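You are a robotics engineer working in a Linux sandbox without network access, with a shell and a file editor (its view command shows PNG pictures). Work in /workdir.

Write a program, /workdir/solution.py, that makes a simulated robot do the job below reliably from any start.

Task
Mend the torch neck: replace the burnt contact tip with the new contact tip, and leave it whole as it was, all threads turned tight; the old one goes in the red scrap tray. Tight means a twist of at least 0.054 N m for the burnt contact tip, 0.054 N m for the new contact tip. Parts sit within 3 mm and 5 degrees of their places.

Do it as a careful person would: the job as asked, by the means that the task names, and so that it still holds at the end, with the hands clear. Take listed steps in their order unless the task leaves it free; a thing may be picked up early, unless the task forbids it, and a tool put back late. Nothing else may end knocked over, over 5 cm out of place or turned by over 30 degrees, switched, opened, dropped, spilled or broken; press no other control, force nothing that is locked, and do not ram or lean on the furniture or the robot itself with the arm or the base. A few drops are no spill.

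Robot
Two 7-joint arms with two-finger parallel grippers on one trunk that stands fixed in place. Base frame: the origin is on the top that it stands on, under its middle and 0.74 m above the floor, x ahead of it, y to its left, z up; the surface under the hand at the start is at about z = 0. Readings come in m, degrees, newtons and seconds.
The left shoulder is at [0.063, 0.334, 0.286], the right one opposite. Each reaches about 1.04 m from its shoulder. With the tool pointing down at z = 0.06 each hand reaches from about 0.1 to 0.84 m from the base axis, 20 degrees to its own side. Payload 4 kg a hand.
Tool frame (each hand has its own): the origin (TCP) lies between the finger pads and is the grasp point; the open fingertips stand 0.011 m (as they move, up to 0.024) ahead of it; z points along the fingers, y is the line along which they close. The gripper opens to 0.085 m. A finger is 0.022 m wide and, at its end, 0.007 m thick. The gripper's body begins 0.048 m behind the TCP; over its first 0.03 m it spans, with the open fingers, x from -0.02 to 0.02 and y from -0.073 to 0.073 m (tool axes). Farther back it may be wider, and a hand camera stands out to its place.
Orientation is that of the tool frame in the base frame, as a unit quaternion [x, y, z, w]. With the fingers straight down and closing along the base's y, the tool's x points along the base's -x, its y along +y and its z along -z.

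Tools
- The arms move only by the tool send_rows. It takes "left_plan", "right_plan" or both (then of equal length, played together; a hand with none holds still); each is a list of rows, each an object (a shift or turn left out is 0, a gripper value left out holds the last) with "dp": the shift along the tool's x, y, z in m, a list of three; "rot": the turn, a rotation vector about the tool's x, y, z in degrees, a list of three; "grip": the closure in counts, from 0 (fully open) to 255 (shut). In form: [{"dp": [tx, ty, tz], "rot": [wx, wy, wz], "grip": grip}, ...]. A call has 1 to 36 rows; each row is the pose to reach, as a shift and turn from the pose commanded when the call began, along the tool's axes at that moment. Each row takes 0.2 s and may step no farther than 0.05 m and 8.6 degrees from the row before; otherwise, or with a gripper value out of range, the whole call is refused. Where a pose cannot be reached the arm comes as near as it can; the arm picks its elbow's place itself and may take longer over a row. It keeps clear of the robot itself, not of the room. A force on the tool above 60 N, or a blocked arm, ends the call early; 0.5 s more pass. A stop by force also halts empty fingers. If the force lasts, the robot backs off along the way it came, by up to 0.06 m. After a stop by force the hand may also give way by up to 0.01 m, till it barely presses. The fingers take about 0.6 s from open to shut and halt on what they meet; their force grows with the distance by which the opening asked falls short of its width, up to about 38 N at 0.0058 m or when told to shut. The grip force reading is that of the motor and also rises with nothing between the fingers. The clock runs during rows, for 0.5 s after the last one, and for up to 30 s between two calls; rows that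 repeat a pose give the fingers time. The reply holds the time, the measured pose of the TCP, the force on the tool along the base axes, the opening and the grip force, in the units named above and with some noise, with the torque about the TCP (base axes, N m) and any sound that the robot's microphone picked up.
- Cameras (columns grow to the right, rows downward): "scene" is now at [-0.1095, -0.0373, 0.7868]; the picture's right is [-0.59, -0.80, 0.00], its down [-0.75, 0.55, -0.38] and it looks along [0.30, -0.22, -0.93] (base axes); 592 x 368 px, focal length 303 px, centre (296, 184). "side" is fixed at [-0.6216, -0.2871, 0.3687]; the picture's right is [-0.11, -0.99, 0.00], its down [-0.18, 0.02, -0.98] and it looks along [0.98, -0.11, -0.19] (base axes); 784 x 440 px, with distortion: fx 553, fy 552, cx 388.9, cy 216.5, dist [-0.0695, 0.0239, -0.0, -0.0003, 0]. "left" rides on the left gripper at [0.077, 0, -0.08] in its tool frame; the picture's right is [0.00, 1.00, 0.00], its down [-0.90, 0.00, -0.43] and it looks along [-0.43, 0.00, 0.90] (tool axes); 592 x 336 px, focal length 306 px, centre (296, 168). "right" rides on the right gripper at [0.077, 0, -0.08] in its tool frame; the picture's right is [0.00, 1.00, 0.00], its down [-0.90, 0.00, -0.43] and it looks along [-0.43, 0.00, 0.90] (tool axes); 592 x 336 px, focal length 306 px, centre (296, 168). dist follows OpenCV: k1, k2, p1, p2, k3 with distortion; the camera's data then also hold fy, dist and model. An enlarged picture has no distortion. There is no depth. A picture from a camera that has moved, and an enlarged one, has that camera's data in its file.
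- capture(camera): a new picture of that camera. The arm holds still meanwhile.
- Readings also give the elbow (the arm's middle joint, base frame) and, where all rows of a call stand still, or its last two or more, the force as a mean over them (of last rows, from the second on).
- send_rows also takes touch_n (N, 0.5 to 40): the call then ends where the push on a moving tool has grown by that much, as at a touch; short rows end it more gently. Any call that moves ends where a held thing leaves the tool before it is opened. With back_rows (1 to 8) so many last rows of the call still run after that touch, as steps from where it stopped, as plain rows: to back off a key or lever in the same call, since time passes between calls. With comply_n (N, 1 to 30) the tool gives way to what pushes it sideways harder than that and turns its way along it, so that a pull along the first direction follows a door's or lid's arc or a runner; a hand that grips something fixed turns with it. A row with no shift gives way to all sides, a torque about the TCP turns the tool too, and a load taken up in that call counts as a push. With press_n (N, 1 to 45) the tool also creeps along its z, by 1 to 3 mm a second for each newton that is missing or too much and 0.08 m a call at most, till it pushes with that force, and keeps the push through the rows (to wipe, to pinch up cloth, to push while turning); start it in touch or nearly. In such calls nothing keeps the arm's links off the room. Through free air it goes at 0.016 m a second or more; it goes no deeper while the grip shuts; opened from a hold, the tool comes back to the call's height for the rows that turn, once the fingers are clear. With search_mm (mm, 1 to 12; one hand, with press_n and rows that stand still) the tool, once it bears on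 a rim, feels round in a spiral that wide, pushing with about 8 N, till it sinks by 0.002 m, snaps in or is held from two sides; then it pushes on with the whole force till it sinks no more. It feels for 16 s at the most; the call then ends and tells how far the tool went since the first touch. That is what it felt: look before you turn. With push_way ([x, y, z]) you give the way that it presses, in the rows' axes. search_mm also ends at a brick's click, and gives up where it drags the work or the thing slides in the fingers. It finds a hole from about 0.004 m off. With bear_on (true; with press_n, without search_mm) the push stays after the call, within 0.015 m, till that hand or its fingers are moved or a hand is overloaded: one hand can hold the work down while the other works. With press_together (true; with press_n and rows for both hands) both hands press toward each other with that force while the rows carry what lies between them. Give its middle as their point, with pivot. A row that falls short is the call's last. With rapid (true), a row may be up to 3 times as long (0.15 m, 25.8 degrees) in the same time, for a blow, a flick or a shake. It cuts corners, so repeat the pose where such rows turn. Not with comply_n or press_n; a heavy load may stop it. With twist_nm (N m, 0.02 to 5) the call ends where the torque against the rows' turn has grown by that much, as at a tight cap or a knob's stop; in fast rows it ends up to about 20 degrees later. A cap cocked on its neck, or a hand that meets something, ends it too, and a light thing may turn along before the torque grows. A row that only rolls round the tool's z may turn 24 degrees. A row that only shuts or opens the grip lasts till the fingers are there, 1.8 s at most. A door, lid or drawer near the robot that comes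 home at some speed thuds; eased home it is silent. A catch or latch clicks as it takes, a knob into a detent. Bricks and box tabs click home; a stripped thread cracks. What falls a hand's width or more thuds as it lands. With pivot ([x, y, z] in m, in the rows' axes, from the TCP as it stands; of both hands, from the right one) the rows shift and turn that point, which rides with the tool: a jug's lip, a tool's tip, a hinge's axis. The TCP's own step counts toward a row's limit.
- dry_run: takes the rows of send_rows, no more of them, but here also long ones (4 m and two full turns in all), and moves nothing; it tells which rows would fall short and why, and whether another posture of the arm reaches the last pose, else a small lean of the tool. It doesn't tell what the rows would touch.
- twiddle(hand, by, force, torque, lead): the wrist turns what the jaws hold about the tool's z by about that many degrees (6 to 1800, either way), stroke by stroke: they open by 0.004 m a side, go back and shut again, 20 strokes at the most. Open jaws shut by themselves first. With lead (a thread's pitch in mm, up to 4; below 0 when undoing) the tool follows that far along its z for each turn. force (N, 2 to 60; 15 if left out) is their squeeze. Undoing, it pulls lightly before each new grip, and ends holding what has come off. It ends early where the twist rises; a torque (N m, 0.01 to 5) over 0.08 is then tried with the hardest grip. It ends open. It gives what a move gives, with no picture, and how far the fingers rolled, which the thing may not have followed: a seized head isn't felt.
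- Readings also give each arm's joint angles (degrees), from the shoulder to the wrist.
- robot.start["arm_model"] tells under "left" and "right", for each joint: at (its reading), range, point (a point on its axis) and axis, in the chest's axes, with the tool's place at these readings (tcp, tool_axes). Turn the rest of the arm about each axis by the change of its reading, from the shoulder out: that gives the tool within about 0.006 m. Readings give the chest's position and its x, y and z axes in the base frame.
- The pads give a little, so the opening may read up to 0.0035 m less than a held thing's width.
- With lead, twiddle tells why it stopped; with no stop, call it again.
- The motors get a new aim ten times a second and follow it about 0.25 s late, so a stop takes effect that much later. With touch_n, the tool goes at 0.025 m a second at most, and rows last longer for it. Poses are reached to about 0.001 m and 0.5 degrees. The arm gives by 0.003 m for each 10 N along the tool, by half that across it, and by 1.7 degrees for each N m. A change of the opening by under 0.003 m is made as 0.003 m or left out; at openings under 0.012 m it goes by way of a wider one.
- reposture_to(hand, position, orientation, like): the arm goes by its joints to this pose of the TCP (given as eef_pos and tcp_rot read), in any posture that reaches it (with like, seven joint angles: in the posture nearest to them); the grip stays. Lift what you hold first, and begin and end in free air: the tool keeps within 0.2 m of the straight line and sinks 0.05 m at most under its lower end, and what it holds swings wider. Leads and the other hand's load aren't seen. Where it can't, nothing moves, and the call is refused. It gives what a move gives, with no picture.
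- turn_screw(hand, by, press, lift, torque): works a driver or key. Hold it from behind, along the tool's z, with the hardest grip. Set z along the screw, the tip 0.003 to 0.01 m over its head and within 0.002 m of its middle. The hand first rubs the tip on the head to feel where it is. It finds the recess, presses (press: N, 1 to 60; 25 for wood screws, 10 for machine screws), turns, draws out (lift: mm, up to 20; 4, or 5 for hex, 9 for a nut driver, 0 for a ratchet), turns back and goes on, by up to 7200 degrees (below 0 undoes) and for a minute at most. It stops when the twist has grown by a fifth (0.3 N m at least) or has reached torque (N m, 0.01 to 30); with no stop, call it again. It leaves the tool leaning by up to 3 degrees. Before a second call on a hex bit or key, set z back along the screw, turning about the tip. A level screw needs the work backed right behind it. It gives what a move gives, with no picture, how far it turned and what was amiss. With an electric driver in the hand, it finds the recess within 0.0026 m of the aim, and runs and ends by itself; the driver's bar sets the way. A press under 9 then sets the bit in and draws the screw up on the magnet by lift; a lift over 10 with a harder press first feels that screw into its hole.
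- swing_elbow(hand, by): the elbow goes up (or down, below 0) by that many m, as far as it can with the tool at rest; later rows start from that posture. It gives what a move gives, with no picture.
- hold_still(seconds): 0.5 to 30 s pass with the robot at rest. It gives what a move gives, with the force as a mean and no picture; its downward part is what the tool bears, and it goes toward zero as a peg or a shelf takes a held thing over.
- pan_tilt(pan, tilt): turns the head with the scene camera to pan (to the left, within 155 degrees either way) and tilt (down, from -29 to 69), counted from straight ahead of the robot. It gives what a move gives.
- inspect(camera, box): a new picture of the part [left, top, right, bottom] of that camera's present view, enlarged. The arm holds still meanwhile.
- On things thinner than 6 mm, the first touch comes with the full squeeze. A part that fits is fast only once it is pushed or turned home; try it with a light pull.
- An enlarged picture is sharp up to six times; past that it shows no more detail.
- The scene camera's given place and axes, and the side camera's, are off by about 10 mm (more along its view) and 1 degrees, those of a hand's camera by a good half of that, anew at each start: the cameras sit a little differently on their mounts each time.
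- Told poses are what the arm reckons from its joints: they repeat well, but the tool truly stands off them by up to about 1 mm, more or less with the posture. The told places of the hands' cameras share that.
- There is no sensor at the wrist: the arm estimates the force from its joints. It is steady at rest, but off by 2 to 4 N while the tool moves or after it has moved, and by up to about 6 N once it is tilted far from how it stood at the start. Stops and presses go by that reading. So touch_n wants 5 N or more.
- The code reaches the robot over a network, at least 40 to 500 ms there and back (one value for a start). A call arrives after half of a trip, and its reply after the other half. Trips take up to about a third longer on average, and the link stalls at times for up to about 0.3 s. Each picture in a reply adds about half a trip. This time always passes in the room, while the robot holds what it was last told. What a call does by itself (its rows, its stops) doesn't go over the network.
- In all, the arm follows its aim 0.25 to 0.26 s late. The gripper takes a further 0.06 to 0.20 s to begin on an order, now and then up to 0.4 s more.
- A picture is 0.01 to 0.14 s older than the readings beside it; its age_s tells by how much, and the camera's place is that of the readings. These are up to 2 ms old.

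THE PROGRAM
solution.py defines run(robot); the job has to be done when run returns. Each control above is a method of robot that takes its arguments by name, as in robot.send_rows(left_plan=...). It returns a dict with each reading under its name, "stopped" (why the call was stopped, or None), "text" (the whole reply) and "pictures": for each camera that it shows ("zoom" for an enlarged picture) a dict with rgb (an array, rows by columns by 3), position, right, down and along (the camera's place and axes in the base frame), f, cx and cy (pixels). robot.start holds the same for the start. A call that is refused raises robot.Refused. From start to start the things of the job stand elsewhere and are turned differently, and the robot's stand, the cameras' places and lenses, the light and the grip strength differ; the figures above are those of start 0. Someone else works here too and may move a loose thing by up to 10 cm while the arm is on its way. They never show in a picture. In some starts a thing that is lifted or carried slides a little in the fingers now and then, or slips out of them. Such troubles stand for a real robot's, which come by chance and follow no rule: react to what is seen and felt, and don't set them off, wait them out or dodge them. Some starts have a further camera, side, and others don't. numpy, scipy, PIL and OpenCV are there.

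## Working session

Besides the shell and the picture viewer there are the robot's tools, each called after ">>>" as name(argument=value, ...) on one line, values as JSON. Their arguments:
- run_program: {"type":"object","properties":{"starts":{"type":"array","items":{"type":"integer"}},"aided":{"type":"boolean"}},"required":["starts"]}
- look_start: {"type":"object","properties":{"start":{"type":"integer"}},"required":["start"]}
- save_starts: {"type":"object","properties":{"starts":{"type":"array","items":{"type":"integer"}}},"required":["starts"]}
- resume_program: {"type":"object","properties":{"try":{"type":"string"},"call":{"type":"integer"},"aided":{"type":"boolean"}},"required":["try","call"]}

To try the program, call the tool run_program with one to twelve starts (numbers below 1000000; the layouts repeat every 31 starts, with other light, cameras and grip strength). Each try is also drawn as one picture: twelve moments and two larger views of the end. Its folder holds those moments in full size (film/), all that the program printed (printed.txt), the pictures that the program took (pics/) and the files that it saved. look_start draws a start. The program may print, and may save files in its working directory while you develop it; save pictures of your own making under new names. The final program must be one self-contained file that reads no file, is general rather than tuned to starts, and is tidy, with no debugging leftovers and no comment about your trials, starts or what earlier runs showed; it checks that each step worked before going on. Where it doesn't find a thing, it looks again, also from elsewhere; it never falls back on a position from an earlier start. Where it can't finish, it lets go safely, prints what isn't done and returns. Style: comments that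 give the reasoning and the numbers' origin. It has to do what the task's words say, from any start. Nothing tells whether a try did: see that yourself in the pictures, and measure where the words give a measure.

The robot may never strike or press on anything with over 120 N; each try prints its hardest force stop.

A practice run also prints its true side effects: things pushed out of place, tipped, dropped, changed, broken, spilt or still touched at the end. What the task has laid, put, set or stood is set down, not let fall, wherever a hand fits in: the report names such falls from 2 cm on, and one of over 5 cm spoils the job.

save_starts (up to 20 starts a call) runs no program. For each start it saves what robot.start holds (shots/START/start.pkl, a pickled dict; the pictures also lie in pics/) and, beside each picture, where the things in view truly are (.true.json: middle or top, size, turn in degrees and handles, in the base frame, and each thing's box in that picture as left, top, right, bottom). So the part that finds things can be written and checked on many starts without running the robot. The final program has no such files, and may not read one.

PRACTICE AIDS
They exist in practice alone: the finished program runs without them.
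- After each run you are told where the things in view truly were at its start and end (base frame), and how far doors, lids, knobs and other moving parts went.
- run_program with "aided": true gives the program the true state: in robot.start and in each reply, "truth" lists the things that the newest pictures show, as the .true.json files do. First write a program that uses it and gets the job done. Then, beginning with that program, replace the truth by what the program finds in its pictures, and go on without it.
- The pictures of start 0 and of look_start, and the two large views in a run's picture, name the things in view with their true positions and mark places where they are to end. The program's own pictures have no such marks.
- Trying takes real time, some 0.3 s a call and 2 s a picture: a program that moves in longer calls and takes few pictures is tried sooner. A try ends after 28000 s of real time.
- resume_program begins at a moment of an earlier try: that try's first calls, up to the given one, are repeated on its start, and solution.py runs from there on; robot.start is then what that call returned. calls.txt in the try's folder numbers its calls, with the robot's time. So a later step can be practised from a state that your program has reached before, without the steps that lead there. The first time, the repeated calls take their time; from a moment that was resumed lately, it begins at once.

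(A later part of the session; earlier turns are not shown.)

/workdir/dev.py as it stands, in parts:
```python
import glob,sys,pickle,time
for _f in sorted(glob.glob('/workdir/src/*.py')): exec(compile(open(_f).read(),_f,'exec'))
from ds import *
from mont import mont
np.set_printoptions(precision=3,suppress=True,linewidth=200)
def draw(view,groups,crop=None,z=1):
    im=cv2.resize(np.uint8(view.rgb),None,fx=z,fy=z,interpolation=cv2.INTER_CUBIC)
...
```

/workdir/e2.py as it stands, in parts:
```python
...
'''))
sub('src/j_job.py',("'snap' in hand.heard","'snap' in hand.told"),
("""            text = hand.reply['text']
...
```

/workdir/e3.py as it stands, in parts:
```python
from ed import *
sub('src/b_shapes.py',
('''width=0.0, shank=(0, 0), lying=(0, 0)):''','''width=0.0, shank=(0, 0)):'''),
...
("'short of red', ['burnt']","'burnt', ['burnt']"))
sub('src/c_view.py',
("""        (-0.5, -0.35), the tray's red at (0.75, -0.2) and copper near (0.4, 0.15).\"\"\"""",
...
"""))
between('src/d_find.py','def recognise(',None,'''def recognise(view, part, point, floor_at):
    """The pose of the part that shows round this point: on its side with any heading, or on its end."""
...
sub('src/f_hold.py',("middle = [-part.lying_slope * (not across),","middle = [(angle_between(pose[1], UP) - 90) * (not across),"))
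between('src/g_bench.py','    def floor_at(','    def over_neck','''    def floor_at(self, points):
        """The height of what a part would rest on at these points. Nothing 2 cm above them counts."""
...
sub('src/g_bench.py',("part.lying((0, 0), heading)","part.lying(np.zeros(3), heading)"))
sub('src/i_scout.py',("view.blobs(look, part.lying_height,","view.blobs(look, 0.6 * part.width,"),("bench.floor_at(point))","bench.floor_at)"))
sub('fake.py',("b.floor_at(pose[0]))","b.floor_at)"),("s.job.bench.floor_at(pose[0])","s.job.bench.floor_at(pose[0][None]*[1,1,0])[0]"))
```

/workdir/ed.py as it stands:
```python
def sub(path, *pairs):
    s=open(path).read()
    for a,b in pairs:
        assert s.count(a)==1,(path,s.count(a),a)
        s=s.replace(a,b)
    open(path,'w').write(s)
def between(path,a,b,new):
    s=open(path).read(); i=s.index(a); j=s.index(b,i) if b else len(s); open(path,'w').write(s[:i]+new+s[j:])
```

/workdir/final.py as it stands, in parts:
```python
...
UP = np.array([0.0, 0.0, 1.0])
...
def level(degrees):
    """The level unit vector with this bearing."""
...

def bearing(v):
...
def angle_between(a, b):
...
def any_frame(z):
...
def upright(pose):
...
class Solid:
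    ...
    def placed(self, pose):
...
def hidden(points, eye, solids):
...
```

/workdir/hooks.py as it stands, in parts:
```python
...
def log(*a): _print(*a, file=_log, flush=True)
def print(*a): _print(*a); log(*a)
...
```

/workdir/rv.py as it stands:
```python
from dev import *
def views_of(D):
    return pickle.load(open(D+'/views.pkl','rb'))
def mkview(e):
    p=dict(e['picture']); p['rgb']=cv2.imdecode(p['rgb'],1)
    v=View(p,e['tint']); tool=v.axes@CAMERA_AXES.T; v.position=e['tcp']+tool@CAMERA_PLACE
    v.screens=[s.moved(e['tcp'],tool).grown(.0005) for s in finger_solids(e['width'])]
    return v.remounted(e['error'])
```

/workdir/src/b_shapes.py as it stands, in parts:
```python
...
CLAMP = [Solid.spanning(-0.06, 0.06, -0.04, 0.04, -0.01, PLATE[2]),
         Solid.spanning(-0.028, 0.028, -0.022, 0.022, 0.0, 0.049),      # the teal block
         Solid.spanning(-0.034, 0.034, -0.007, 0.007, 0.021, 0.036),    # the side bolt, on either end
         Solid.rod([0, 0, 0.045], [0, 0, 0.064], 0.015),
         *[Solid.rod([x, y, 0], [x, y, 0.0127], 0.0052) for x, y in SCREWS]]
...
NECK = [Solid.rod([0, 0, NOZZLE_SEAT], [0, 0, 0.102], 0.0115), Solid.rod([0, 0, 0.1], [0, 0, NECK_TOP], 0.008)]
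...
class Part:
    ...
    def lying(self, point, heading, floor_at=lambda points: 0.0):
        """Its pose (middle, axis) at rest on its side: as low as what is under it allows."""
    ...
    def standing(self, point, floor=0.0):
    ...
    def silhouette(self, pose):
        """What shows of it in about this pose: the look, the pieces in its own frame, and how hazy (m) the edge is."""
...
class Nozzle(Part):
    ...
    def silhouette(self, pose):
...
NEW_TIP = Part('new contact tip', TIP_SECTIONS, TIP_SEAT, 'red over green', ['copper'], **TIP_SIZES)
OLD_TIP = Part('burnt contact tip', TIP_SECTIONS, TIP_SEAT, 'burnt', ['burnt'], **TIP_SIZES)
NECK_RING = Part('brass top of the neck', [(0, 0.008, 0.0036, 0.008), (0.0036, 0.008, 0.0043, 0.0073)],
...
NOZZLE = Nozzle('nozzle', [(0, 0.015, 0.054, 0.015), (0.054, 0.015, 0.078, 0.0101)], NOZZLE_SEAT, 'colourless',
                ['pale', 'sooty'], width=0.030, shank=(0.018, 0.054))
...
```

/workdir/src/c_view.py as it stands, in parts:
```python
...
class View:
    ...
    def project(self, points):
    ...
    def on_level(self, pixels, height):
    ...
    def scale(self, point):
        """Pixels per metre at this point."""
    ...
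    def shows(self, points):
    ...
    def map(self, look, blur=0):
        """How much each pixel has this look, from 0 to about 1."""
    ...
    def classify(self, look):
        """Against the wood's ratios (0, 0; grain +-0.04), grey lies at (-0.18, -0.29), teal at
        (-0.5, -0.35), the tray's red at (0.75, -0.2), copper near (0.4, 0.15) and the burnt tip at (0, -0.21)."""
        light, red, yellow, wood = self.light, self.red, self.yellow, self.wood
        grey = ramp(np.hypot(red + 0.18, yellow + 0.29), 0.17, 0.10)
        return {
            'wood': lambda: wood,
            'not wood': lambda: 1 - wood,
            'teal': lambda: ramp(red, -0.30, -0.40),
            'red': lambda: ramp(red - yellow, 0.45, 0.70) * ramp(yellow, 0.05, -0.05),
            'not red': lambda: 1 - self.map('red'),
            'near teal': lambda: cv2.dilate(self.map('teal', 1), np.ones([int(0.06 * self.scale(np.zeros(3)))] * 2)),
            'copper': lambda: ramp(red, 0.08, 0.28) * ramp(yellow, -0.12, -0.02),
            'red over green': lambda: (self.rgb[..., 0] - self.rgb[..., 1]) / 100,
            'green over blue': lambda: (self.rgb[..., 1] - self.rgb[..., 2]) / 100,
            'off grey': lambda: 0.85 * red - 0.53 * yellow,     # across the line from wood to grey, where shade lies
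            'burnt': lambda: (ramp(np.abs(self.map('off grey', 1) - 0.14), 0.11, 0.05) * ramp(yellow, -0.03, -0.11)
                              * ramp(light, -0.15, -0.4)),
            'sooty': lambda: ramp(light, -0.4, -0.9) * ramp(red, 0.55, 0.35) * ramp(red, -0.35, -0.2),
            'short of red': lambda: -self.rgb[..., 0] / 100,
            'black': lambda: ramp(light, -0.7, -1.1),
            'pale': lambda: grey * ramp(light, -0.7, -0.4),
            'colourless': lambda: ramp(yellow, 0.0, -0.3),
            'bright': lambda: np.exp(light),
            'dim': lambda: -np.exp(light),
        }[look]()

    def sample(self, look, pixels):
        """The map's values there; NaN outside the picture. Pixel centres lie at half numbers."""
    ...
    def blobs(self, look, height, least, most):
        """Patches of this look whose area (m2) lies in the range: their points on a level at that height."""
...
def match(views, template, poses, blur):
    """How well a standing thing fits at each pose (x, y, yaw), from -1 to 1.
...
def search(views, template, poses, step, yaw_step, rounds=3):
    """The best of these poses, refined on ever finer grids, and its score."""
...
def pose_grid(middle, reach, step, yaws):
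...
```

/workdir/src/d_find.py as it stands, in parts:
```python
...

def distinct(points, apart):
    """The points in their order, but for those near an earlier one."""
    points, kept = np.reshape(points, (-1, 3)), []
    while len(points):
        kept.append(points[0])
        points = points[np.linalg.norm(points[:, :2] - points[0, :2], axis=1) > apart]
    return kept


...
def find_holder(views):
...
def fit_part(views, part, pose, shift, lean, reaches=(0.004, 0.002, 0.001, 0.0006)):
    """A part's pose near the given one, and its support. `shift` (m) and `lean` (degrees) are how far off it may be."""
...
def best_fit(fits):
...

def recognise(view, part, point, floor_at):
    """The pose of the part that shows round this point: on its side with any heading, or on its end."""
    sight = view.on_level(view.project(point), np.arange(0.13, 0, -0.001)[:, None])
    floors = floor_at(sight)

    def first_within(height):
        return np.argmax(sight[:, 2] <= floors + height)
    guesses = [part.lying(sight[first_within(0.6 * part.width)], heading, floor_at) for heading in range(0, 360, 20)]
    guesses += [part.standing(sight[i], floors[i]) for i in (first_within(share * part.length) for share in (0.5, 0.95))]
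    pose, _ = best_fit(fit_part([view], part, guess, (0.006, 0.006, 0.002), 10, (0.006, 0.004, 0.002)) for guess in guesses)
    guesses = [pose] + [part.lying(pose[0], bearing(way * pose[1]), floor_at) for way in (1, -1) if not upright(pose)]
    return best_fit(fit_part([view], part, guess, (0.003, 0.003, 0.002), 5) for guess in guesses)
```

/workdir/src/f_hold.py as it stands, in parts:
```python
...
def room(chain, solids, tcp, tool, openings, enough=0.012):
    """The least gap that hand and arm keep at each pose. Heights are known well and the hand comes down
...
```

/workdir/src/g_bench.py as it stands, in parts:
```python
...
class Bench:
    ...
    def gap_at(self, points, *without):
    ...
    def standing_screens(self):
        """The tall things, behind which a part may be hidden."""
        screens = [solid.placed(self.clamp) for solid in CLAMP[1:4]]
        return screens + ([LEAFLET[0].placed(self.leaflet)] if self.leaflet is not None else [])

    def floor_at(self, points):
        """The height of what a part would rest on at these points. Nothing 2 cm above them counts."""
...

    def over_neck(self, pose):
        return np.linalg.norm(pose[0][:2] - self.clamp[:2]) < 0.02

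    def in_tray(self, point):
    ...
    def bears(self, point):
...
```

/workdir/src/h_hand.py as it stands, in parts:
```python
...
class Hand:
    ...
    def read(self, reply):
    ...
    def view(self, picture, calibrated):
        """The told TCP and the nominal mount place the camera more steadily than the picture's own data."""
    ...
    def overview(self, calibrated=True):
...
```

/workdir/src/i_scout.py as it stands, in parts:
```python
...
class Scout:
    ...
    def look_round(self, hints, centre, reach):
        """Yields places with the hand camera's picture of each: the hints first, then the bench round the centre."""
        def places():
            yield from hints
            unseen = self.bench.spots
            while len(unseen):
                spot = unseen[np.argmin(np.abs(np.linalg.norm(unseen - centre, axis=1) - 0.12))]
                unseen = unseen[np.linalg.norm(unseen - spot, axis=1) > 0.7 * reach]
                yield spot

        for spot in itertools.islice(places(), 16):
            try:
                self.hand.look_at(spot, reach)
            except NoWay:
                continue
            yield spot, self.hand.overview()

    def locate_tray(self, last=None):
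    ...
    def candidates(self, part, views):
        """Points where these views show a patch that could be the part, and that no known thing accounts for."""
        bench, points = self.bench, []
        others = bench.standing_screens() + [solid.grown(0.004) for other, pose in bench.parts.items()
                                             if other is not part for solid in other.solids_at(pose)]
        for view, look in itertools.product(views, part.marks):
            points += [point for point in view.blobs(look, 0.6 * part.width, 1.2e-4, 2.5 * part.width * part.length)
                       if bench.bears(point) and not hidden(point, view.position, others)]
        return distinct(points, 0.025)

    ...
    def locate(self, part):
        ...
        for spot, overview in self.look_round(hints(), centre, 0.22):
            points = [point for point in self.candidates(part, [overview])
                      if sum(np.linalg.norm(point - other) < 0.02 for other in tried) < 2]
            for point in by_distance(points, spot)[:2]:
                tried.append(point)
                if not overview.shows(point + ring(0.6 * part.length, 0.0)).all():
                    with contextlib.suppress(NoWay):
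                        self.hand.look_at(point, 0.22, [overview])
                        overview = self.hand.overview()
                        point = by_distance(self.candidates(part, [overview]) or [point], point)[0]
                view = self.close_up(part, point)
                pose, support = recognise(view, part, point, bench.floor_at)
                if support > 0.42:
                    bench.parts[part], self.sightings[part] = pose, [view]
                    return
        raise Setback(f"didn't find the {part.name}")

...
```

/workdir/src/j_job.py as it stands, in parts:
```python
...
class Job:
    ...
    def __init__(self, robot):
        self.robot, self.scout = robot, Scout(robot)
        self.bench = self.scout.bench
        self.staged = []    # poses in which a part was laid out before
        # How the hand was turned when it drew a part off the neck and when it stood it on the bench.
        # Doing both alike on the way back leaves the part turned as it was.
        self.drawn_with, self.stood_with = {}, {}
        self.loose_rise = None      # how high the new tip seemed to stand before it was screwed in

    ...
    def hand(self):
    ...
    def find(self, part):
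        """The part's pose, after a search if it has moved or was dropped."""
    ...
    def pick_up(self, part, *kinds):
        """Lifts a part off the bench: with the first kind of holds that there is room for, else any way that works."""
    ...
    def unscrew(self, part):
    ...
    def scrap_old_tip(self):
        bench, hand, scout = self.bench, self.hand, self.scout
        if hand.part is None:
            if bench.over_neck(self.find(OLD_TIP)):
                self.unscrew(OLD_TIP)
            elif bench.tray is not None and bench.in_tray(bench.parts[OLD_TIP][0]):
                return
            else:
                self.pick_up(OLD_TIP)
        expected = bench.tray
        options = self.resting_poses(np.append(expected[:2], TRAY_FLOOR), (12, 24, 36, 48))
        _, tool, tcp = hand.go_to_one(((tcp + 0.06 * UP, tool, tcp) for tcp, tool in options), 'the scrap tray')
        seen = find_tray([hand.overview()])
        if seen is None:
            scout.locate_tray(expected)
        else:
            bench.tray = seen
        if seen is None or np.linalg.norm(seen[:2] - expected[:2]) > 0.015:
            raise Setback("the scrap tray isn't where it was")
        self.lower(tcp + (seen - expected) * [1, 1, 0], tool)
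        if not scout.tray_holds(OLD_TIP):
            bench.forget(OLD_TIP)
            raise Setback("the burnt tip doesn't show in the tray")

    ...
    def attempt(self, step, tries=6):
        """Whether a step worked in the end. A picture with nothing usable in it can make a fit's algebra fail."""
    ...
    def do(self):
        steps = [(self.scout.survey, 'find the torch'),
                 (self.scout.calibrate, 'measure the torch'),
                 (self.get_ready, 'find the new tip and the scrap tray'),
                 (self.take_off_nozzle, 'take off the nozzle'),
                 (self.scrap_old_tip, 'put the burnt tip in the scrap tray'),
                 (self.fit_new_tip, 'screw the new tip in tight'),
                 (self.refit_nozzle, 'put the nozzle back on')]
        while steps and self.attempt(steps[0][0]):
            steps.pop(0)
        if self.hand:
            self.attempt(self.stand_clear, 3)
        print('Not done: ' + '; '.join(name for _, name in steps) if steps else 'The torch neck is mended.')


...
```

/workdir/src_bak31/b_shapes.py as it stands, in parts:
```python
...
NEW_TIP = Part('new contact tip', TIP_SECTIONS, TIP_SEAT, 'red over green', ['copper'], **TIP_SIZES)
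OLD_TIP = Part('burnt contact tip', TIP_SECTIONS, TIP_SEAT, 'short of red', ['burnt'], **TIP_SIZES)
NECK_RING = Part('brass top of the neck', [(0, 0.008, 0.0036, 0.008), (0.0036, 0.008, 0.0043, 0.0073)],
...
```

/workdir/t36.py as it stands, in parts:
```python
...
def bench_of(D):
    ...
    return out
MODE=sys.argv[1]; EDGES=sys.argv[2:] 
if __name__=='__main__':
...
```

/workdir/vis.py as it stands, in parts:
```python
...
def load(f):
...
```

```bash
cd /workdir && python3 - <<'EOF'
from ed import *
sub('src/b_shapes.py',("TIP_SEAT, 'burnt', ['burnt']","TIP_SEAT, 'short of red', ['burnt']"))
EOF
cat > t37.py <<'EOF'
from rv import *
import re,os
from multiprocessing import Pool
from t36 import bench_of
def share(view,part,pose):
    pts=np.vstack([(piece+piece.mean(0))/2 for piece in part.silhouette(pose)[1]])
    px=view.project(pose[0]+pts@any_frame(pose[1]).T)
    return np.nanmean(np.max([view.sample(l,px) for l in part.marks],axis=0))
NAMES={OLD_TIP:'burnt contact tip',NEW_TIP:'new contact tip',NOZZLE:'torch nozzle'}
def one(D):
    out=[]
    try: b=bench_of(D)
    except IndexError: return out
    V=views_of(D); L=open(D+'/log.txt').read().split('\n')
    # which part was being located at each call
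    cur=None; what={}
    for l in L:
        m=re.match(r'> (\w+) ?(.*)',l)
        if m:
            if m.group(1)=='locate': cur=m.group(2)
            elif m.group(1) not in ('look_at','scene_views'): cur=None
        m=re.match(r'  \[(\d+)\] inspect left',l)
        if m and cur: what[int(m.group(1))]=cur
    for e in V:
        if e['n'] not in what: continue
        part=[p for p in NAMES if p.name==what[e['n']]][0]
        T=e['truth'].get(NAMES[part]); 
        v=mkview(e); v.screens+=b.standing_screens()
        c=np.array(T['centre']) if T else np.full(3,9.)
        near=np.linalg.norm(v.project(c)-v.size/2)<.6*part.length*v.scale(c) and c[2]>0
        p=v.on_level(v.size/2,.007)
        pose,sup=recognise(v,part,p,b.floor_at)
        out.append((D[5:],e['n'],part.name[:3],bool(near),round(sup,2),round(float(share(v,part,pose)),2),round(1e3*np.linalg.norm(pose[0]-c)),round(angle_between(pose[1],UP)),T and T['tilt']))
    return out
if __name__=='__main__':
    Ds=[D for D in sorted(glob.glob('runs/042_*')+glob.glob('runs/03[01]_*')+glob.glob('runs/02[89]_*')) if os.path.exists(D+'/views.pkl')]
    with Pool(2) as P: R=sum(P.map(one,Ds,1),[])
    pickle.dump(R,open('rec.pkl','wb'))
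    for k in ('bur','new','noz'):
        good=[r for r in R if r[2]==k and r[6]<8]
        print(k,len(good),'good: sup',np.percentile([r[4] for r in good],[0,10,50]),'share',np.percentile([r[5] for r in good],[0,10,50]))
        print('  weak',[r for r in good if r[4]<.55 or r[5]<.4])
        print('  false',[r for r in R if r[2]==k and r[6]>=8 and (r[4]>.4 or r[3])])
EOF
sed -i "s/^MODE=sys.argv\[1\]; EDGES=sys.argv\[2:\] /MODE=(sys.argv+[0])[1]; EDGES=sys.argv[2:]/" t36.py; export OMP_NUM_THREADS=1 OPENBLAS_NUM_THREADS=1; time python3 t37.py 2>&1 | cut -c1-2500
```

```text
bur 14 good: sup [0.17  0.588 0.925] share [0.34  0.635 0.83 ]
  weak [('030_start73', 127, 'bur', True, np.float64(0.51), 0.67, 2, 145, 144), ('042_start123', 185, 'bur', True, np.float64(0.17), 0.34, 6, 95, 98)]
  false [('030_start77', 155, 'bur', False, np.float64(0.45), 0.0, 91, 52, 98), ('030_start77', 190, 'bur', False, np.float64(0.49), 0.0, 95, 44, 98), ('030_start78', 124, 'bur', False, np.float64(0.44), 0.01, 474, 111, 98), ('030_start80', 303, 'bur', False, np.float64(0.55), 0.0, 27, 102, 63), ('030_start80', 346, 'bur', False, np.float64(0.56), 0.0, 68, 132, 63), ('030_start80', 383, 'bur', False, np.float64(0.49), 0.0, 90, 35, 63), ('042_start118', 146, 'bur', False, np.float64(0.42), 0.09, 77, 3, 0), ('042_start120', 129, 'bur', True, np.float64(0.28), 0.72, 18, 7, 98), ('042_start122', 149, 'bur', True, np.float64(0.31), 0.17, 9, 92, 98), ('042_start122', 214, 'bur', True, np.float64(0.32), 0.11, 10, 98, 98)]
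new 104 good: sup [0.5  0.86 0.93] share [0.59  0.803 0.92 ]
  weak [('029_start65', 105, 'new', True, np.float64(0.5), 0.9, 1, 97, 98)]
  false [('029_start65', 34, 'new', True, np.float64(0.25), 0.68, 12, 122, 98)]
noz 7 good: sup [0.28  0.448 0.85 ] share [0.95 0.98 1.  ]
  weak [('030_start81', 261, 'noz', True, np.float64(0.28), 0.95, 7, 90, 90)]
  false [('029_start72', 243, 'noz', True, np.float64(0.03), 0.72, 51, 5, 90), ('029_start72', 262, 'noz', False, np.float64(0.49), 0.72, 209, 8, 90), ('029_start72', 442, 'noz', True, np.float64(0.12), 0.18, 61, 4, 90), ('029_start72', 444, 'noz', False, np.float64(0.5), 0.74, 78, 8, 90), ('029_start72', 481, 'noz', False, np.float64(0.46), 0.72, 109, 93, 90), ('029_start72', 493, 'noz', True, np.float64(0.26), 0.23, 71, 10, 90), ('030_start73', 62, 'noz', True, np.float64(0.14), 0.26, 60, 2, 90), ('030_start74', 484, 'noz', False, np.float64(0.57), 0.78, 885, 94, 90), ('030_start81', 268, 'noz', True, np.float64(0.1), 0.69, 26, 6, 90)]
real	1m0.209s
user	1m57.020s
sys	0m0.358s
```

```bash
cd /workdir && cat > t38.py <<'EOF'
from rv import *
from t36 import bench_of
cases=[('029_start72',n,NOZZLE) for n in (243,262,442,444,481,493)]+[('030_start73',62,NOZZLE),('030_start74',484,NOZZLE),('030_start81',261,NOZZLE),('030_start81',268,NOZZLE),('029_start65',34,NEW_TIP),('042_start120',129,OLD_TIP)]
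ims=[]
for D,n,part in cases:
    b=bench_of('runs/'+D); e=[e for e in views_of('runs/'+D) if e['n']==n][0]; v=mkview(e); v.screens+=b.standing_screens()
    pose,sup=recognise(v,part,v.on_level(v.size/2,.007),b.floor_at)
    look,pieces,_=part.silhouette(pose)
    im=draw(v,[(look,[pose[0]+p@any_frame(pose[1]).T for p in pieces])]); im=cv2.resize(im,(400,227)); cv2.putText(im,f'{D[-3:]} {n} {sup:.2f}',(3,14),0,.5,(255,255,0)); ims.append(im)
cv2.imwrite('o.png',np.vstack([np.hstack(ims[i:i+3]) for i in range(0,12,3)])[...,::-1])
EOF
python3 t38.py
```

```text
(no output)
```

View /workdir/o.png

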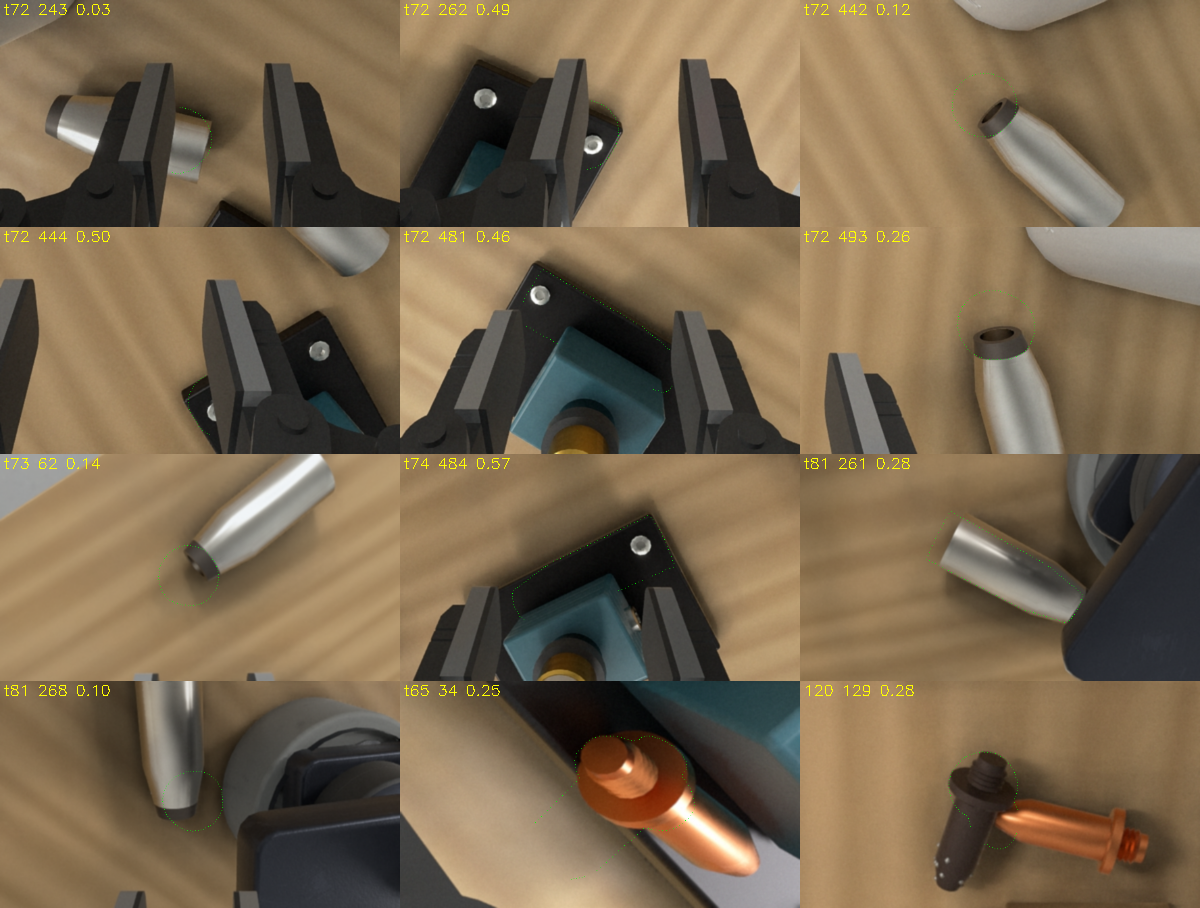

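```bash
cd /workdir; cat ed.py; grep -l "slipped" runs/0[23]*/printed.txt | head -20
```

```text
def sub(path, *pairs):
    s=open(path).read()
    for a,b in pairs:
        assert s.count(a)==1,(path,s.count(a),a)
        s=s.replace(a,b)
    open(path,'w').write(s)
def between(path,a,b,new):
    s=open(path).read(); i=s.index(a); j=s.index(b,i) if b else len(s); open(path,'w').write(s[:i]+new+s[j:])
runs/028_start62/printed.txt
runs/029_start72/printed.txt
runs/030_start73/printed.txt
runs/030_start74/printed.txt
runs/030_start75/printed.txt
runs/030_start77/printed.txt
runs/030_start78/printed.txt
runs/030_start79/printed.txt
runs/030_start80/printed.txt
runs/030_start81/printed.txt
runs/031_start106/printed.txt
```

```bash
cd /workdir && cp -r src src_bak42 && cat > e4.py <<'EOF'
from ed import *
between('src/d_find.py','def recognise(',None,'''def colour_share(view, part, pose):
    """How much of what the view would show of a part in this pose has the part's colour."""
    inner = np.vstack([(piece[::4] + piece.mean(0)) / 2 for piece in part.silhouette(pose)[1]])
    points = pose[0] + inner @ any_frame(pose[1]).T
    colours = view.sample(part.marks[-1 if upright(pose) else 0], view.project(points[view.shows(points)]))
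    return np.nansum(colours) / max(len(colours), 0.4 * len(points))


def recognise(view, part, point, bench):
    """The pose of the part that shows round this point, on its side or on its end; None if it isn't there."""
    low = bench.landing(view, point, 0.6 * part.width)
    guesses = [part.lying(low, heading, bench.floor_at) for heading in range(0, 360, 20)]
    # The point may also be one of its ends.
    ends = [part.lying(low + shift * part.length * level(heading), heading, bench.floor_at)
            for heading in range(0, 360, 15) for shift in (-0.4, -0.2, 0.2, 0.4)]
    guesses += sorted(ends, key=lambda guess: -colour_share(view, part, guess))[:8]
    for height in np.array([0.5, 0.95]) * part.length:
        high = bench.landing(view, point, height)
        guesses.append(part.standing(high, bench.floor_at(high[None])[0]))

    def best(poses, *how):
        # On its end a part has a short outline, which is more easily matched.
        fits = [fit_part([view], part, pose, *how) for pose in poses]
        return best_fit((pose, (support - 0.15 * upright(pose)) * (colour_share(view, part, pose) > 0.4))
                        for pose, support in fits)
    pose, _ = best(guesses, (0.006, 0.006, 0.002), 10, (0.006, 0.004, 0.002))
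    settled = [part.lying(pose[0], bearing(way * pose[1]), bench.floor_at) for way in (1, -1) if not upright(pose)]
    pose, support = best([pose] + settled, (0.003, 0.003, 0.002), 5)
    return pose if support > 0.42 else None
''')
sub('src/g_bench.py',
("        screens = [solid.placed(self.clamp) for solid in CLAMP[1:4]]\n","        screens = [solid.placed(self.clamp) for solid in CLAMP[1:4] + NECK]\n"),
("    def over_neck(self, pose):",'''    def landing(self, view, point, height):
        """Where the line of sight to a point first comes within this height of what lies under it."""
        sight = view.on_level(view.project(point), np.arange(0.13, 0, -0.001)[:, None])
        return sight[np.argmax(sight[:, 2] <= self.floor_at(sight) + height)]

    def over_neck(self, pose):'''))
sub('src/i_scout.py',
('''            points += [point for point in view.blobs(look, 0.6 * part.width, 1.2e-4, 2.5 * part.width * part.length)
                       if bench.bears(point) and not hidden(point, view.position, others)]
''','''            for point in view.blobs(look, 0.6 * part.width, 1.2e-4, 2.5 * part.width * part.length):
                point = bench.landing(view, point, 0.6 * part.width)
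                if bench.bears(point) and not hidden(point, view.position, others):
                    points.append(point)
'''),
('''                pose, support = recognise(view, part, point, bench.floor_at)
                if support > 0.42:
''','''                pose = recognise(view, part, point, bench)
                if pose is not None:
'''),
('''            yield spot, self.hand.overview()
''','''            overview = self.hand.overview()
            if self.bench.holder is None:
                self.bench.holder = find_holder([overview])
            yield spot, overview
'''))
sub('src/j_job.py',
('''            if bench.over_neck(self.find(OLD_TIP)):
                self.unscrew(OLD_TIP)
            elif bench.tray is not None and bench.in_tray(bench.parts[OLD_TIP][0]):
                return
            else:
                self.pick_up(OLD_TIP)
''','''            pose = self.find(OLD_TIP)
            self.neck_bare = not bench.over_neck(pose)
            try:
                # Even one that fell into the tray is taken up and laid down properly, if the fingers have room.
                (self.pick_up if self.neck_bare else self.unscrew)(OLD_TIP)
            except NoWay:
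                if bench.tray is not None and bench.in_tray(pose[0]):
                    return
                raise
            self.neck_bare = True
'''),
("        self.loose_rise = None ","        self.neck_bare = False      # whether the burnt tip is out\n        self.loose_rise = None "),
('''        while steps and self.attempt(steps[0][0]):
            steps.pop(0)
        if self.hand:
            self.attempt(self.stand_clear, 3)
        print('Not done: ' + '; '.join(name for _, name in steps) if steps else 'The torch neck is mended.')
''','''        undone = []
        for i, (step, name) in enumerate(steps):
            if self.attempt(step):
                continue
            undone.append(name)
            # A burnt tip that is out, but not in the tray, doesn't keep the torch from being put together.
            if not (step == self.scrap_old_tip and self.neck_bare and self.attempt(self.stand_clear, 3)):
                undone += [name for _, name in steps[i + 1:]]
                break
        if self.hand:
            self.attempt(self.stand_clear, 3)
        print('Not done: ' + '; '.join(undone) if undone else 'The torch neck is mended.')
'''))
EOF
python3 e4.py && python3 - <<'EOF'
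s=open('/workdir/t37.py').read()
s=s.replace("pose,sup=recognise(v,part,p,b.floor_at)\n","t0=time.time(); pose=recognise(v,part,p,b)\n")
s=s[:s.index("        out.append((D[5:]")]+'''        out.append((D[5:],e['n'],part.name[:3],bool(near),None if pose is None else round(1e3*np.linalg.norm(pose[0]-c)),None if pose is None else round(angle_between(pose[1],UP)),T and T['tilt'],round(time.time()-t0,1)))
    return out
if __name__=='__main__':
    Ds=[D for D in sorted(glob.glob('runs/042_*')+glob.glob('runs/03[01]_*')+glob.glob('runs/02[89]_*')) if os.path.exists(D+'/views.pkl')]
    with Pool(2) as P: R=sum(P.map(one,Ds,1),[])
    print('time',np.mean([r[7] for r in R]))
    for k in ('bur','new','noz'):
        good=[r for r in R if r[2]==k and r[4] is not None and r[4]<5 and abs(r[5]-r[6])<8]
        print(k,len(good),'good')
        print('  missed',[r[:2] for r in R if r[2]==k and r[4] is None and r[3]])
        print('  false',[r for r in R if r[2]==k and r[4] is not None and r not in good])
'''
open('/workdir/t37.py','w').write(s)
EOF
export OMP_NUM_THREADS=1 OPENBLAS_NUM_THREADS=1; time python3 t37.py 2>&1 | cut -c1-1500
```

```text
time 0.5783475783475784
bur 16 good
  missed [('042_start123', 185)]
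  false []
new 103 good
  missed [('029_start65', 34)]
  false [('031_start113', 37, 'new', True, 4, 117, 100, 0.7)]
noz 10 good
  missed [('029_start72', 243)]
  false [('030_start77', 58, 'noz', True, 5, 90, 90, 0.4)]
real	1m44.209s
user	3m23.555s
sys	0m0.289s
```

```bash
cd /workdir && grep -n -A14 "> locate new" runs/031_start113/log.txt | head -24 | cut -c1-200; grep -n -A14 "> locate new" runs/029_start65/log.txt | head -16| cut -c1-200; cat > t38.py <<'EOF'
from rv import *
from t36 import bench_of
cases=[('029_start65',34,NEW_TIP),('031_start113',37,NEW_TIP),('042_start123',185,OLD_TIP)]
ims=[]
for D,n,part in cases:
    b=bench_of('runs/'+D); e=[e for e in views_of('runs/'+D) if e['n']==n][0]; v=mkview(e); v.screens+=b.standing_screens()
    T=e['truth'][part.name]; print(T['centre'],T['tilt'],b.clamp,b.holder)
    for p in (v.on_level(v.size/2,.007),np.array(T['centre'])):
        pose=recognise(v,part,p,b)
        if pose is None: im=np.uint8(v.rgb)
        else:
            look,pieces,_=part.silhouette(pose); print(pose)
            im=draw(v,[(look,[pose[0]+p@any_frame(pose[1]).T for p in pieces])])
        ims.append(im)
cv2.imwrite('o.png',np.vstack([np.hstack(ims[i:i+2]) for i in range(0,6,2)])[...,::-1])
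EOF
python3 t38.py
```

```text
30:> locate new contact tip
31-> look_at
32-  [31] 50s repos 0  [ 0.0271 -0.178   0.2995] [  -1.8    0.4 -134.4] w 0.0851 F [-0.2, -2.6, -1.2] q [94 27  1 73  0 79 41]
33-  [32] 54s repos 0  [ 0.0838 -0.1559  0.2769] [  -7.9   13.9 -162.2] w 0.0851 F [1.0, -1.1, -0.2] q [ 74  22  -4  87 -15  67  89]
34-  [33] 56s repos 0  [ 0.0949 -0.189   0.1269] [ -12.7   12.8 -150. ] w 0.0851 F [0.1, -0.3, 0.1] q [ 79  34   3  99 -26  40  93]
35-  [35] capture left
36-  [37] inspect left
37-   fit new co 1 [ 0.059  -0.2233  0.0157] tilt 99.2 to -56 sup 0.78 moved [ 0.  -0.  -0.7] TRUE [0.059, -0.223, 0.017] 100
38-   fit new co 1 [ 0.0587 -0.2228  0.016 ] tilt 97.8 to 125 sup 0.45 moved [-0.3  0.4 -1.9] TRUE [0.059, -0.223, 0.017] 100
39-> take_off_nozzle
40-> nozzle_spots
41-< nozzle_spots 3.4 
42-> take_upright nozzle
43-> take nozzle
44-  [38] 66s send_ 1  [ 0.0949 -0.1891  0.1273] [ -12.7   12.8 -150.1] w 0.0445 F [0.3, -0.5, 0.2] q [ 79  34   3  99 -26  40  93]
--
113:> locate new contact tip
114-> look_at
115-  [102] 286s repos 0  [ 0.2831 -0.3209  0.1511] [-20.8   6.2 -99.6] w 0.0259 F [1.3, -2.6, -0.2] q [ 63  48  -2  66 -16  50  44]
116-  [103] 289s repos 0  [ 0.1608 -0.1702  0.1184] [ -11.4   17.1 -120.3] w 0.0259 F [0.0, -2.0, -0.2] q [ 65  37  -2  97 -27  46  73]
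117-  [104] 291s repos 0  [ 0.0948 -0.1909  0.1197] [ -12.8   12.7 -150.2] w 0.0259 F [1.9, -1.7, -0.1] q [ 75  35  -4  99 -21  38  88]
118-  [106] capture left
119-  [108] inspect left
120-   fit new co 1 [ 0.0592 -0.2237  0.0152] tilt 98.8 to -56 sup 0.77 moved [-0.   0.1 -0.4] TRUE [0.059, -0.223, 0.017] 100
24:> locate new contact tip
25-> look_at
26-  [25] 36s repos 0  [ 0.046 -0.13   0.3  ] [   4.6    0.2 -104.5] w 0.0851 F [-0.6, 0.2, -1.9] q [91 25  0 76  0 84 13]
27-  [26] 37s repos 0  [ 0.1926 -0.1903  0.3013] [ -5.8   1.9 -91.6] w 0.0851 F [-1.3, -0.7, 0.4] q [73 28 -1 70 -3 76 18]
28-  [27] 40s repos 0  [ 0.211  -0.2561  0.127 ] [-17.9  -0.1 -90.1] w 0.0851 F [-1.0, 1.3, 0.7] q [72 39 -2 89 -6 35 22]
29-  [29] capture left
30-> look_at
31-  [30] 43s repos 0  [ 0.2419 -0.2239  0.1274] [-18.   -0.1 -90.1] w 0.0851 F [-0.6, 1.6, 1.6] q [ 67  37  -2  93 -10  34  29]
32-  [32] capture left
33-  [34] inspect left
34-   fit new co 1 [ 0.0512 -0.1601  0.0202] tilt 97.9 to 144 sup 0.82 moved [ 1.5 -1.   1.8] TRUE [0.049, -0.158, 0.018] 98
35-> take_off_nozzle
36-> nozzle_spots
37-< nozzle_spots 2.2 
38-> take_upright nozzle
--
[0.049, -0.158, 0.018] 98 [  0.025  -0.18  135.275] [ 0.153 -0.278 45.   ]
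(array([ 0.051, -0.16 ,  0.02 ]), array([-0.8  ,  0.584, -0.136]))
[0.059, -0.223, 0.017] 100 [  0.024  -0.181 135.032] [ 0.151 -0.28  43.75 ]
(array([ 0.061, -0.226,  0.015]), array([ 0.492, -0.739, -0.46 ]))
(array([ 0.059, -0.223,  0.015]), array([ 0.557, -0.816, -0.155]))
[0.113, -0.037, 0.008] 98 [ 0.11  -0.154 90.409] None
(array([ 0.112, -0.036,  0.007]), array([-0.881, -0.453, -0.14 ]))
```

View /workdir/o.png

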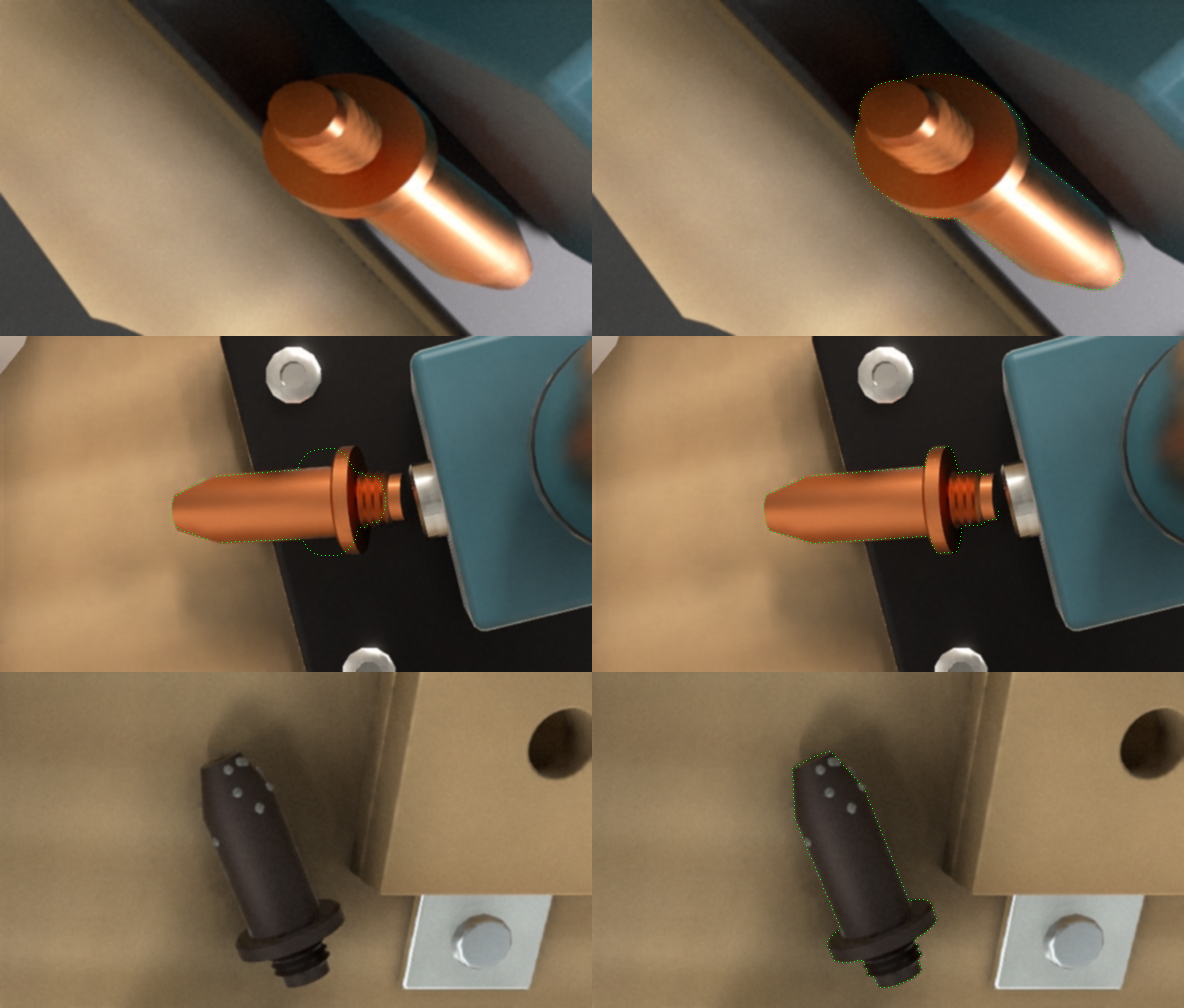

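```bash
cd /workdir && cat > t39.py <<'EOF'
from rv import *
import re,os
from multiprocessing import Pool
from t36 import bench_of
NAMES={OLD_TIP:'burnt contact tip',NEW_TIP:'new contact tip',NOZZLE:'torch nozzle'}
def collect(D):
    out=[]
    try: b=bench_of(D)
    except IndexError: return out
    V=views_of(D); cur=None; what={}
    for l in open(D+'/log.txt'):
        m=re.match(r'> (\w+) ?(.*)',l)
        if m:
            if m.group(1)=='locate': cur=m.group(2).strip()
            elif m.group(1) not in ('look_at','scene_views'): cur=None
        m=re.match(r'  \[(\d+)\] inspect left',l)
        if m and cur: what[int(m.group(1))]=cur
    for e in V:
        if e['n'] not in what: continue
        part=[p for p in NAMES if p.name==what[e['n']]][0]; T=e['truth'].get(NAMES[part])
        if not T: continue
        v=mkview(e); c=np.array(T['centre'])
        if np.linalg.norm(v.project(c)-v.size/2)<.6*part.length*v.scale(c) and c[2]>0: out.append((D,e,part.name,T))
    return out
def one(a):
    D,e,name,T=a; part=[p for p in NAMES if p.name==name][0]; b=bench_of(D); v=mkview(e); v.screens+=b.standing_screens(); c=np.array(T['centre'])
    rng=np.random.default_rng(e['n']); res=''
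    hard=b.gap_at(c)<.02 or name!='new contact tip'
    for k in range(6 if hard else 1):
        pose=recognise(v,part,c+rng.normal(0,.005,3)*[1,1,0],b)
        res+='-' if pose is None else '.' if np.linalg.norm(pose[0]-c)<.0045+.003*(part is NOZZLE) and abs(angle_between(pose[1],UP)-T['tilt'])<7 else 'X'
    return D[5:],e['n'],name[:3],res
if __name__=='__main__':
    if not os.path.exists('loc.pkl'):
        Ds=[D for D in sorted(glob.glob('runs/042_*')+glob.glob('runs/03[01]_*')+glob.glob('runs/02[89]_*')) if os.path.exists(D+'/views.pkl')]
        pickle.dump(sum(map(collect,Ds),[]),open('loc.pkl','wb'))
    with Pool(2) as P: R=P.map(one,pickle.load(open('loc.pkl','rb')),2)
    a=''.join(r[3] for r in R); print({k:a.count(k) for k in '.-X'}); print([r for r in R if set(r[3])!={'.'}])
EOF
export OMP_NUM_THREADS=1 OPENBLAS_NUM_THREADS=1; time python3 t39.py
```

```text
{'.': 344, '-': 55, 'X': 10}
[('028_start45', 108, 'new', '-.-...'), ('028_start53', 136, 'new', '-'), ('028_start63', 128, 'new', '-'), ('029_start64', 31, 'new', '.-.-.-'), ('029_start64', 100, 'new', '....-.'), ('029_start65', 34, 'new', 'X.....'), ('029_start65', 105, 'new', '-..-.-'), ('029_start71', 127, 'new', '-'), ('029_start72', 96, 'new', '.-....'), ('029_start72', 243, 'noz', '-...--'), ('029_start72', 442, 'noz', '.....-'), ('030_start73', 62, 'noz', '....-.'), ('030_start73', 127, 'bur', '---..-'), ('030_start74', 31, 'new', '.....-'), ('030_start77', 29, 'new', '....-.'), ('030_start81', 101, 'new', '-'), ('030_start81', 301, 'noz', '....-.'), ('031_start105', 98, 'new', '....-.'), ('031_start108', 33, 'new', '.-..-.'), ('031_start108', 106, 'new', '...-..'), ('031_start113', 37, 'new', 'X.-.X.'), ('031_start113', 108, 'new', '.X-.X.'), ('031_start113', 136, 'new', '-'), ('031_start117',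 33, 'new', '.-..-.'), ('031_start117', 102, 'new', '-.--..'), ('042_start118', 29, 'new', '...---'), ('042_start120', 94, 'bur', '....-.'), ('042_start120', 221, 'bur', '.-..-.'), ('042_start122', 149, 'bur', 'X.-X..'), ('042_start122', 214, 'bur', '-..XXX'), ('042_start123', 96, 'bur', '-.....'), ('042_start123', 133, 'bur', '.-..-.'), ('042_start123', 185, 'bur', '...-.-'), ('042_start123', 225, 'bur', '-.-.-.'), ('042_start123', 251, 'bur', '.-....')]
real	2m23.295s
user	4m30.177s
sys	0m0.405s
```

```bash
cd /workdir && cat > e5.py <<'EOF'
from ed import *
sub('src/c_view.py',
("""            'not wood': lambda: 1 - wood,
""",""),
("""            'not red': lambda: 1 - self.map('red'),
""",""),
("""        light, red, yellow, wood = self.light, self.red, self.yellow, self.wood
""","""        if look.startswith('not '):
            return 1 - self.map(look[4:])
        light, red, yellow = self.light, self.red, self.yellow
"""),
("lambda: wood,","lambda: self.wood,"))
sub('src/d_find.py',
("def distinct(",'''def part_template(part, height, margin):
    """A lying part has its colour along its axis, and not beside it or past its ends."""
    along, radii = part.profile[:, ::3]
    outline = [(along, side * (radii + margin)) for side in (1, -1)] + [(along[[0, -1]] * (1 + 3 * margin / part.length), [0, 0])]
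    inside, outside = (np.column_stack([x, y, np.full(len(x), height)]) for x, y in ((0.9 * along, 0 * along), np.hstack(outline)))
    return [(inside, part.marks[0]), (outside, 'not ' + part.marks[0])]


def distinct('''),
('''    guesses = [part.lying(low, heading, bench.floor_at) for heading in range(0, 360, 20)]
    # The point may also be one of its ends.
    ends = [part.lying(low + shift * part.length * level(heading), heading, bench.floor_at)
            for heading in range(0, 360, 15) for shift in (-0.4, -0.2, 0.2, 0.4)]
    guesses += sorted(ends, key=lambda guess: -colour_share(view, part, guess))[:8]
''','''    poses = pose_grid(low, 0.5 * part.length, 0.1 * part.length, np.arange(0, 360, 15))
    (x, y, heading), _ = search([view], functools.partial(part_template, part, low[2]), poses, 0.1 * part.length, 15, 2)
    middle = bench.landing(view, np.array([x, y, low[2]]), 0.6 * part.width)

    def either_way(middle, heading):
        return [part.lying(middle + shift * level(heading), heading + flip, bench.floor_at)
                for flip in (0, 180) for shift in (-0.004, 0, 0.004)]
    guesses = either_way(middle, heading) + [part.lying(low, heading, bench.floor_at) for heading in range(0, 360, 30)]
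'''),
('''    settled = [part.lying(pose[0], bearing(way * pose[1]), bench.floor_at) for way in (1, -1) if not upright(pose)]
    pose, support = best([pose] + settled, (0.003, 0.003, 0.002), 5)
''','''    settled = [] if upright(pose) else either_way(pose[0], bearing(pose[1]))
    pose, support = best([pose] + settled, (0.003, 0.003, 0.002), 5)
'''))
EOF
python3 e5.py; export OMP_NUM_THREADS=1 OPENBLAS_NUM_THREADS=1; time python3 t39.py
```

```text
{'.': 398, '-': 6, 'X': 5}
[('030_start73', 127, 'bur', '----.-'), ('042_start122', 149, 'bur', 'X.XX..'), ('042_start122', 214, 'bur', '-..XX.')]
real	1m40.633s
user	3m12.864s
sys	0m1.109s
```

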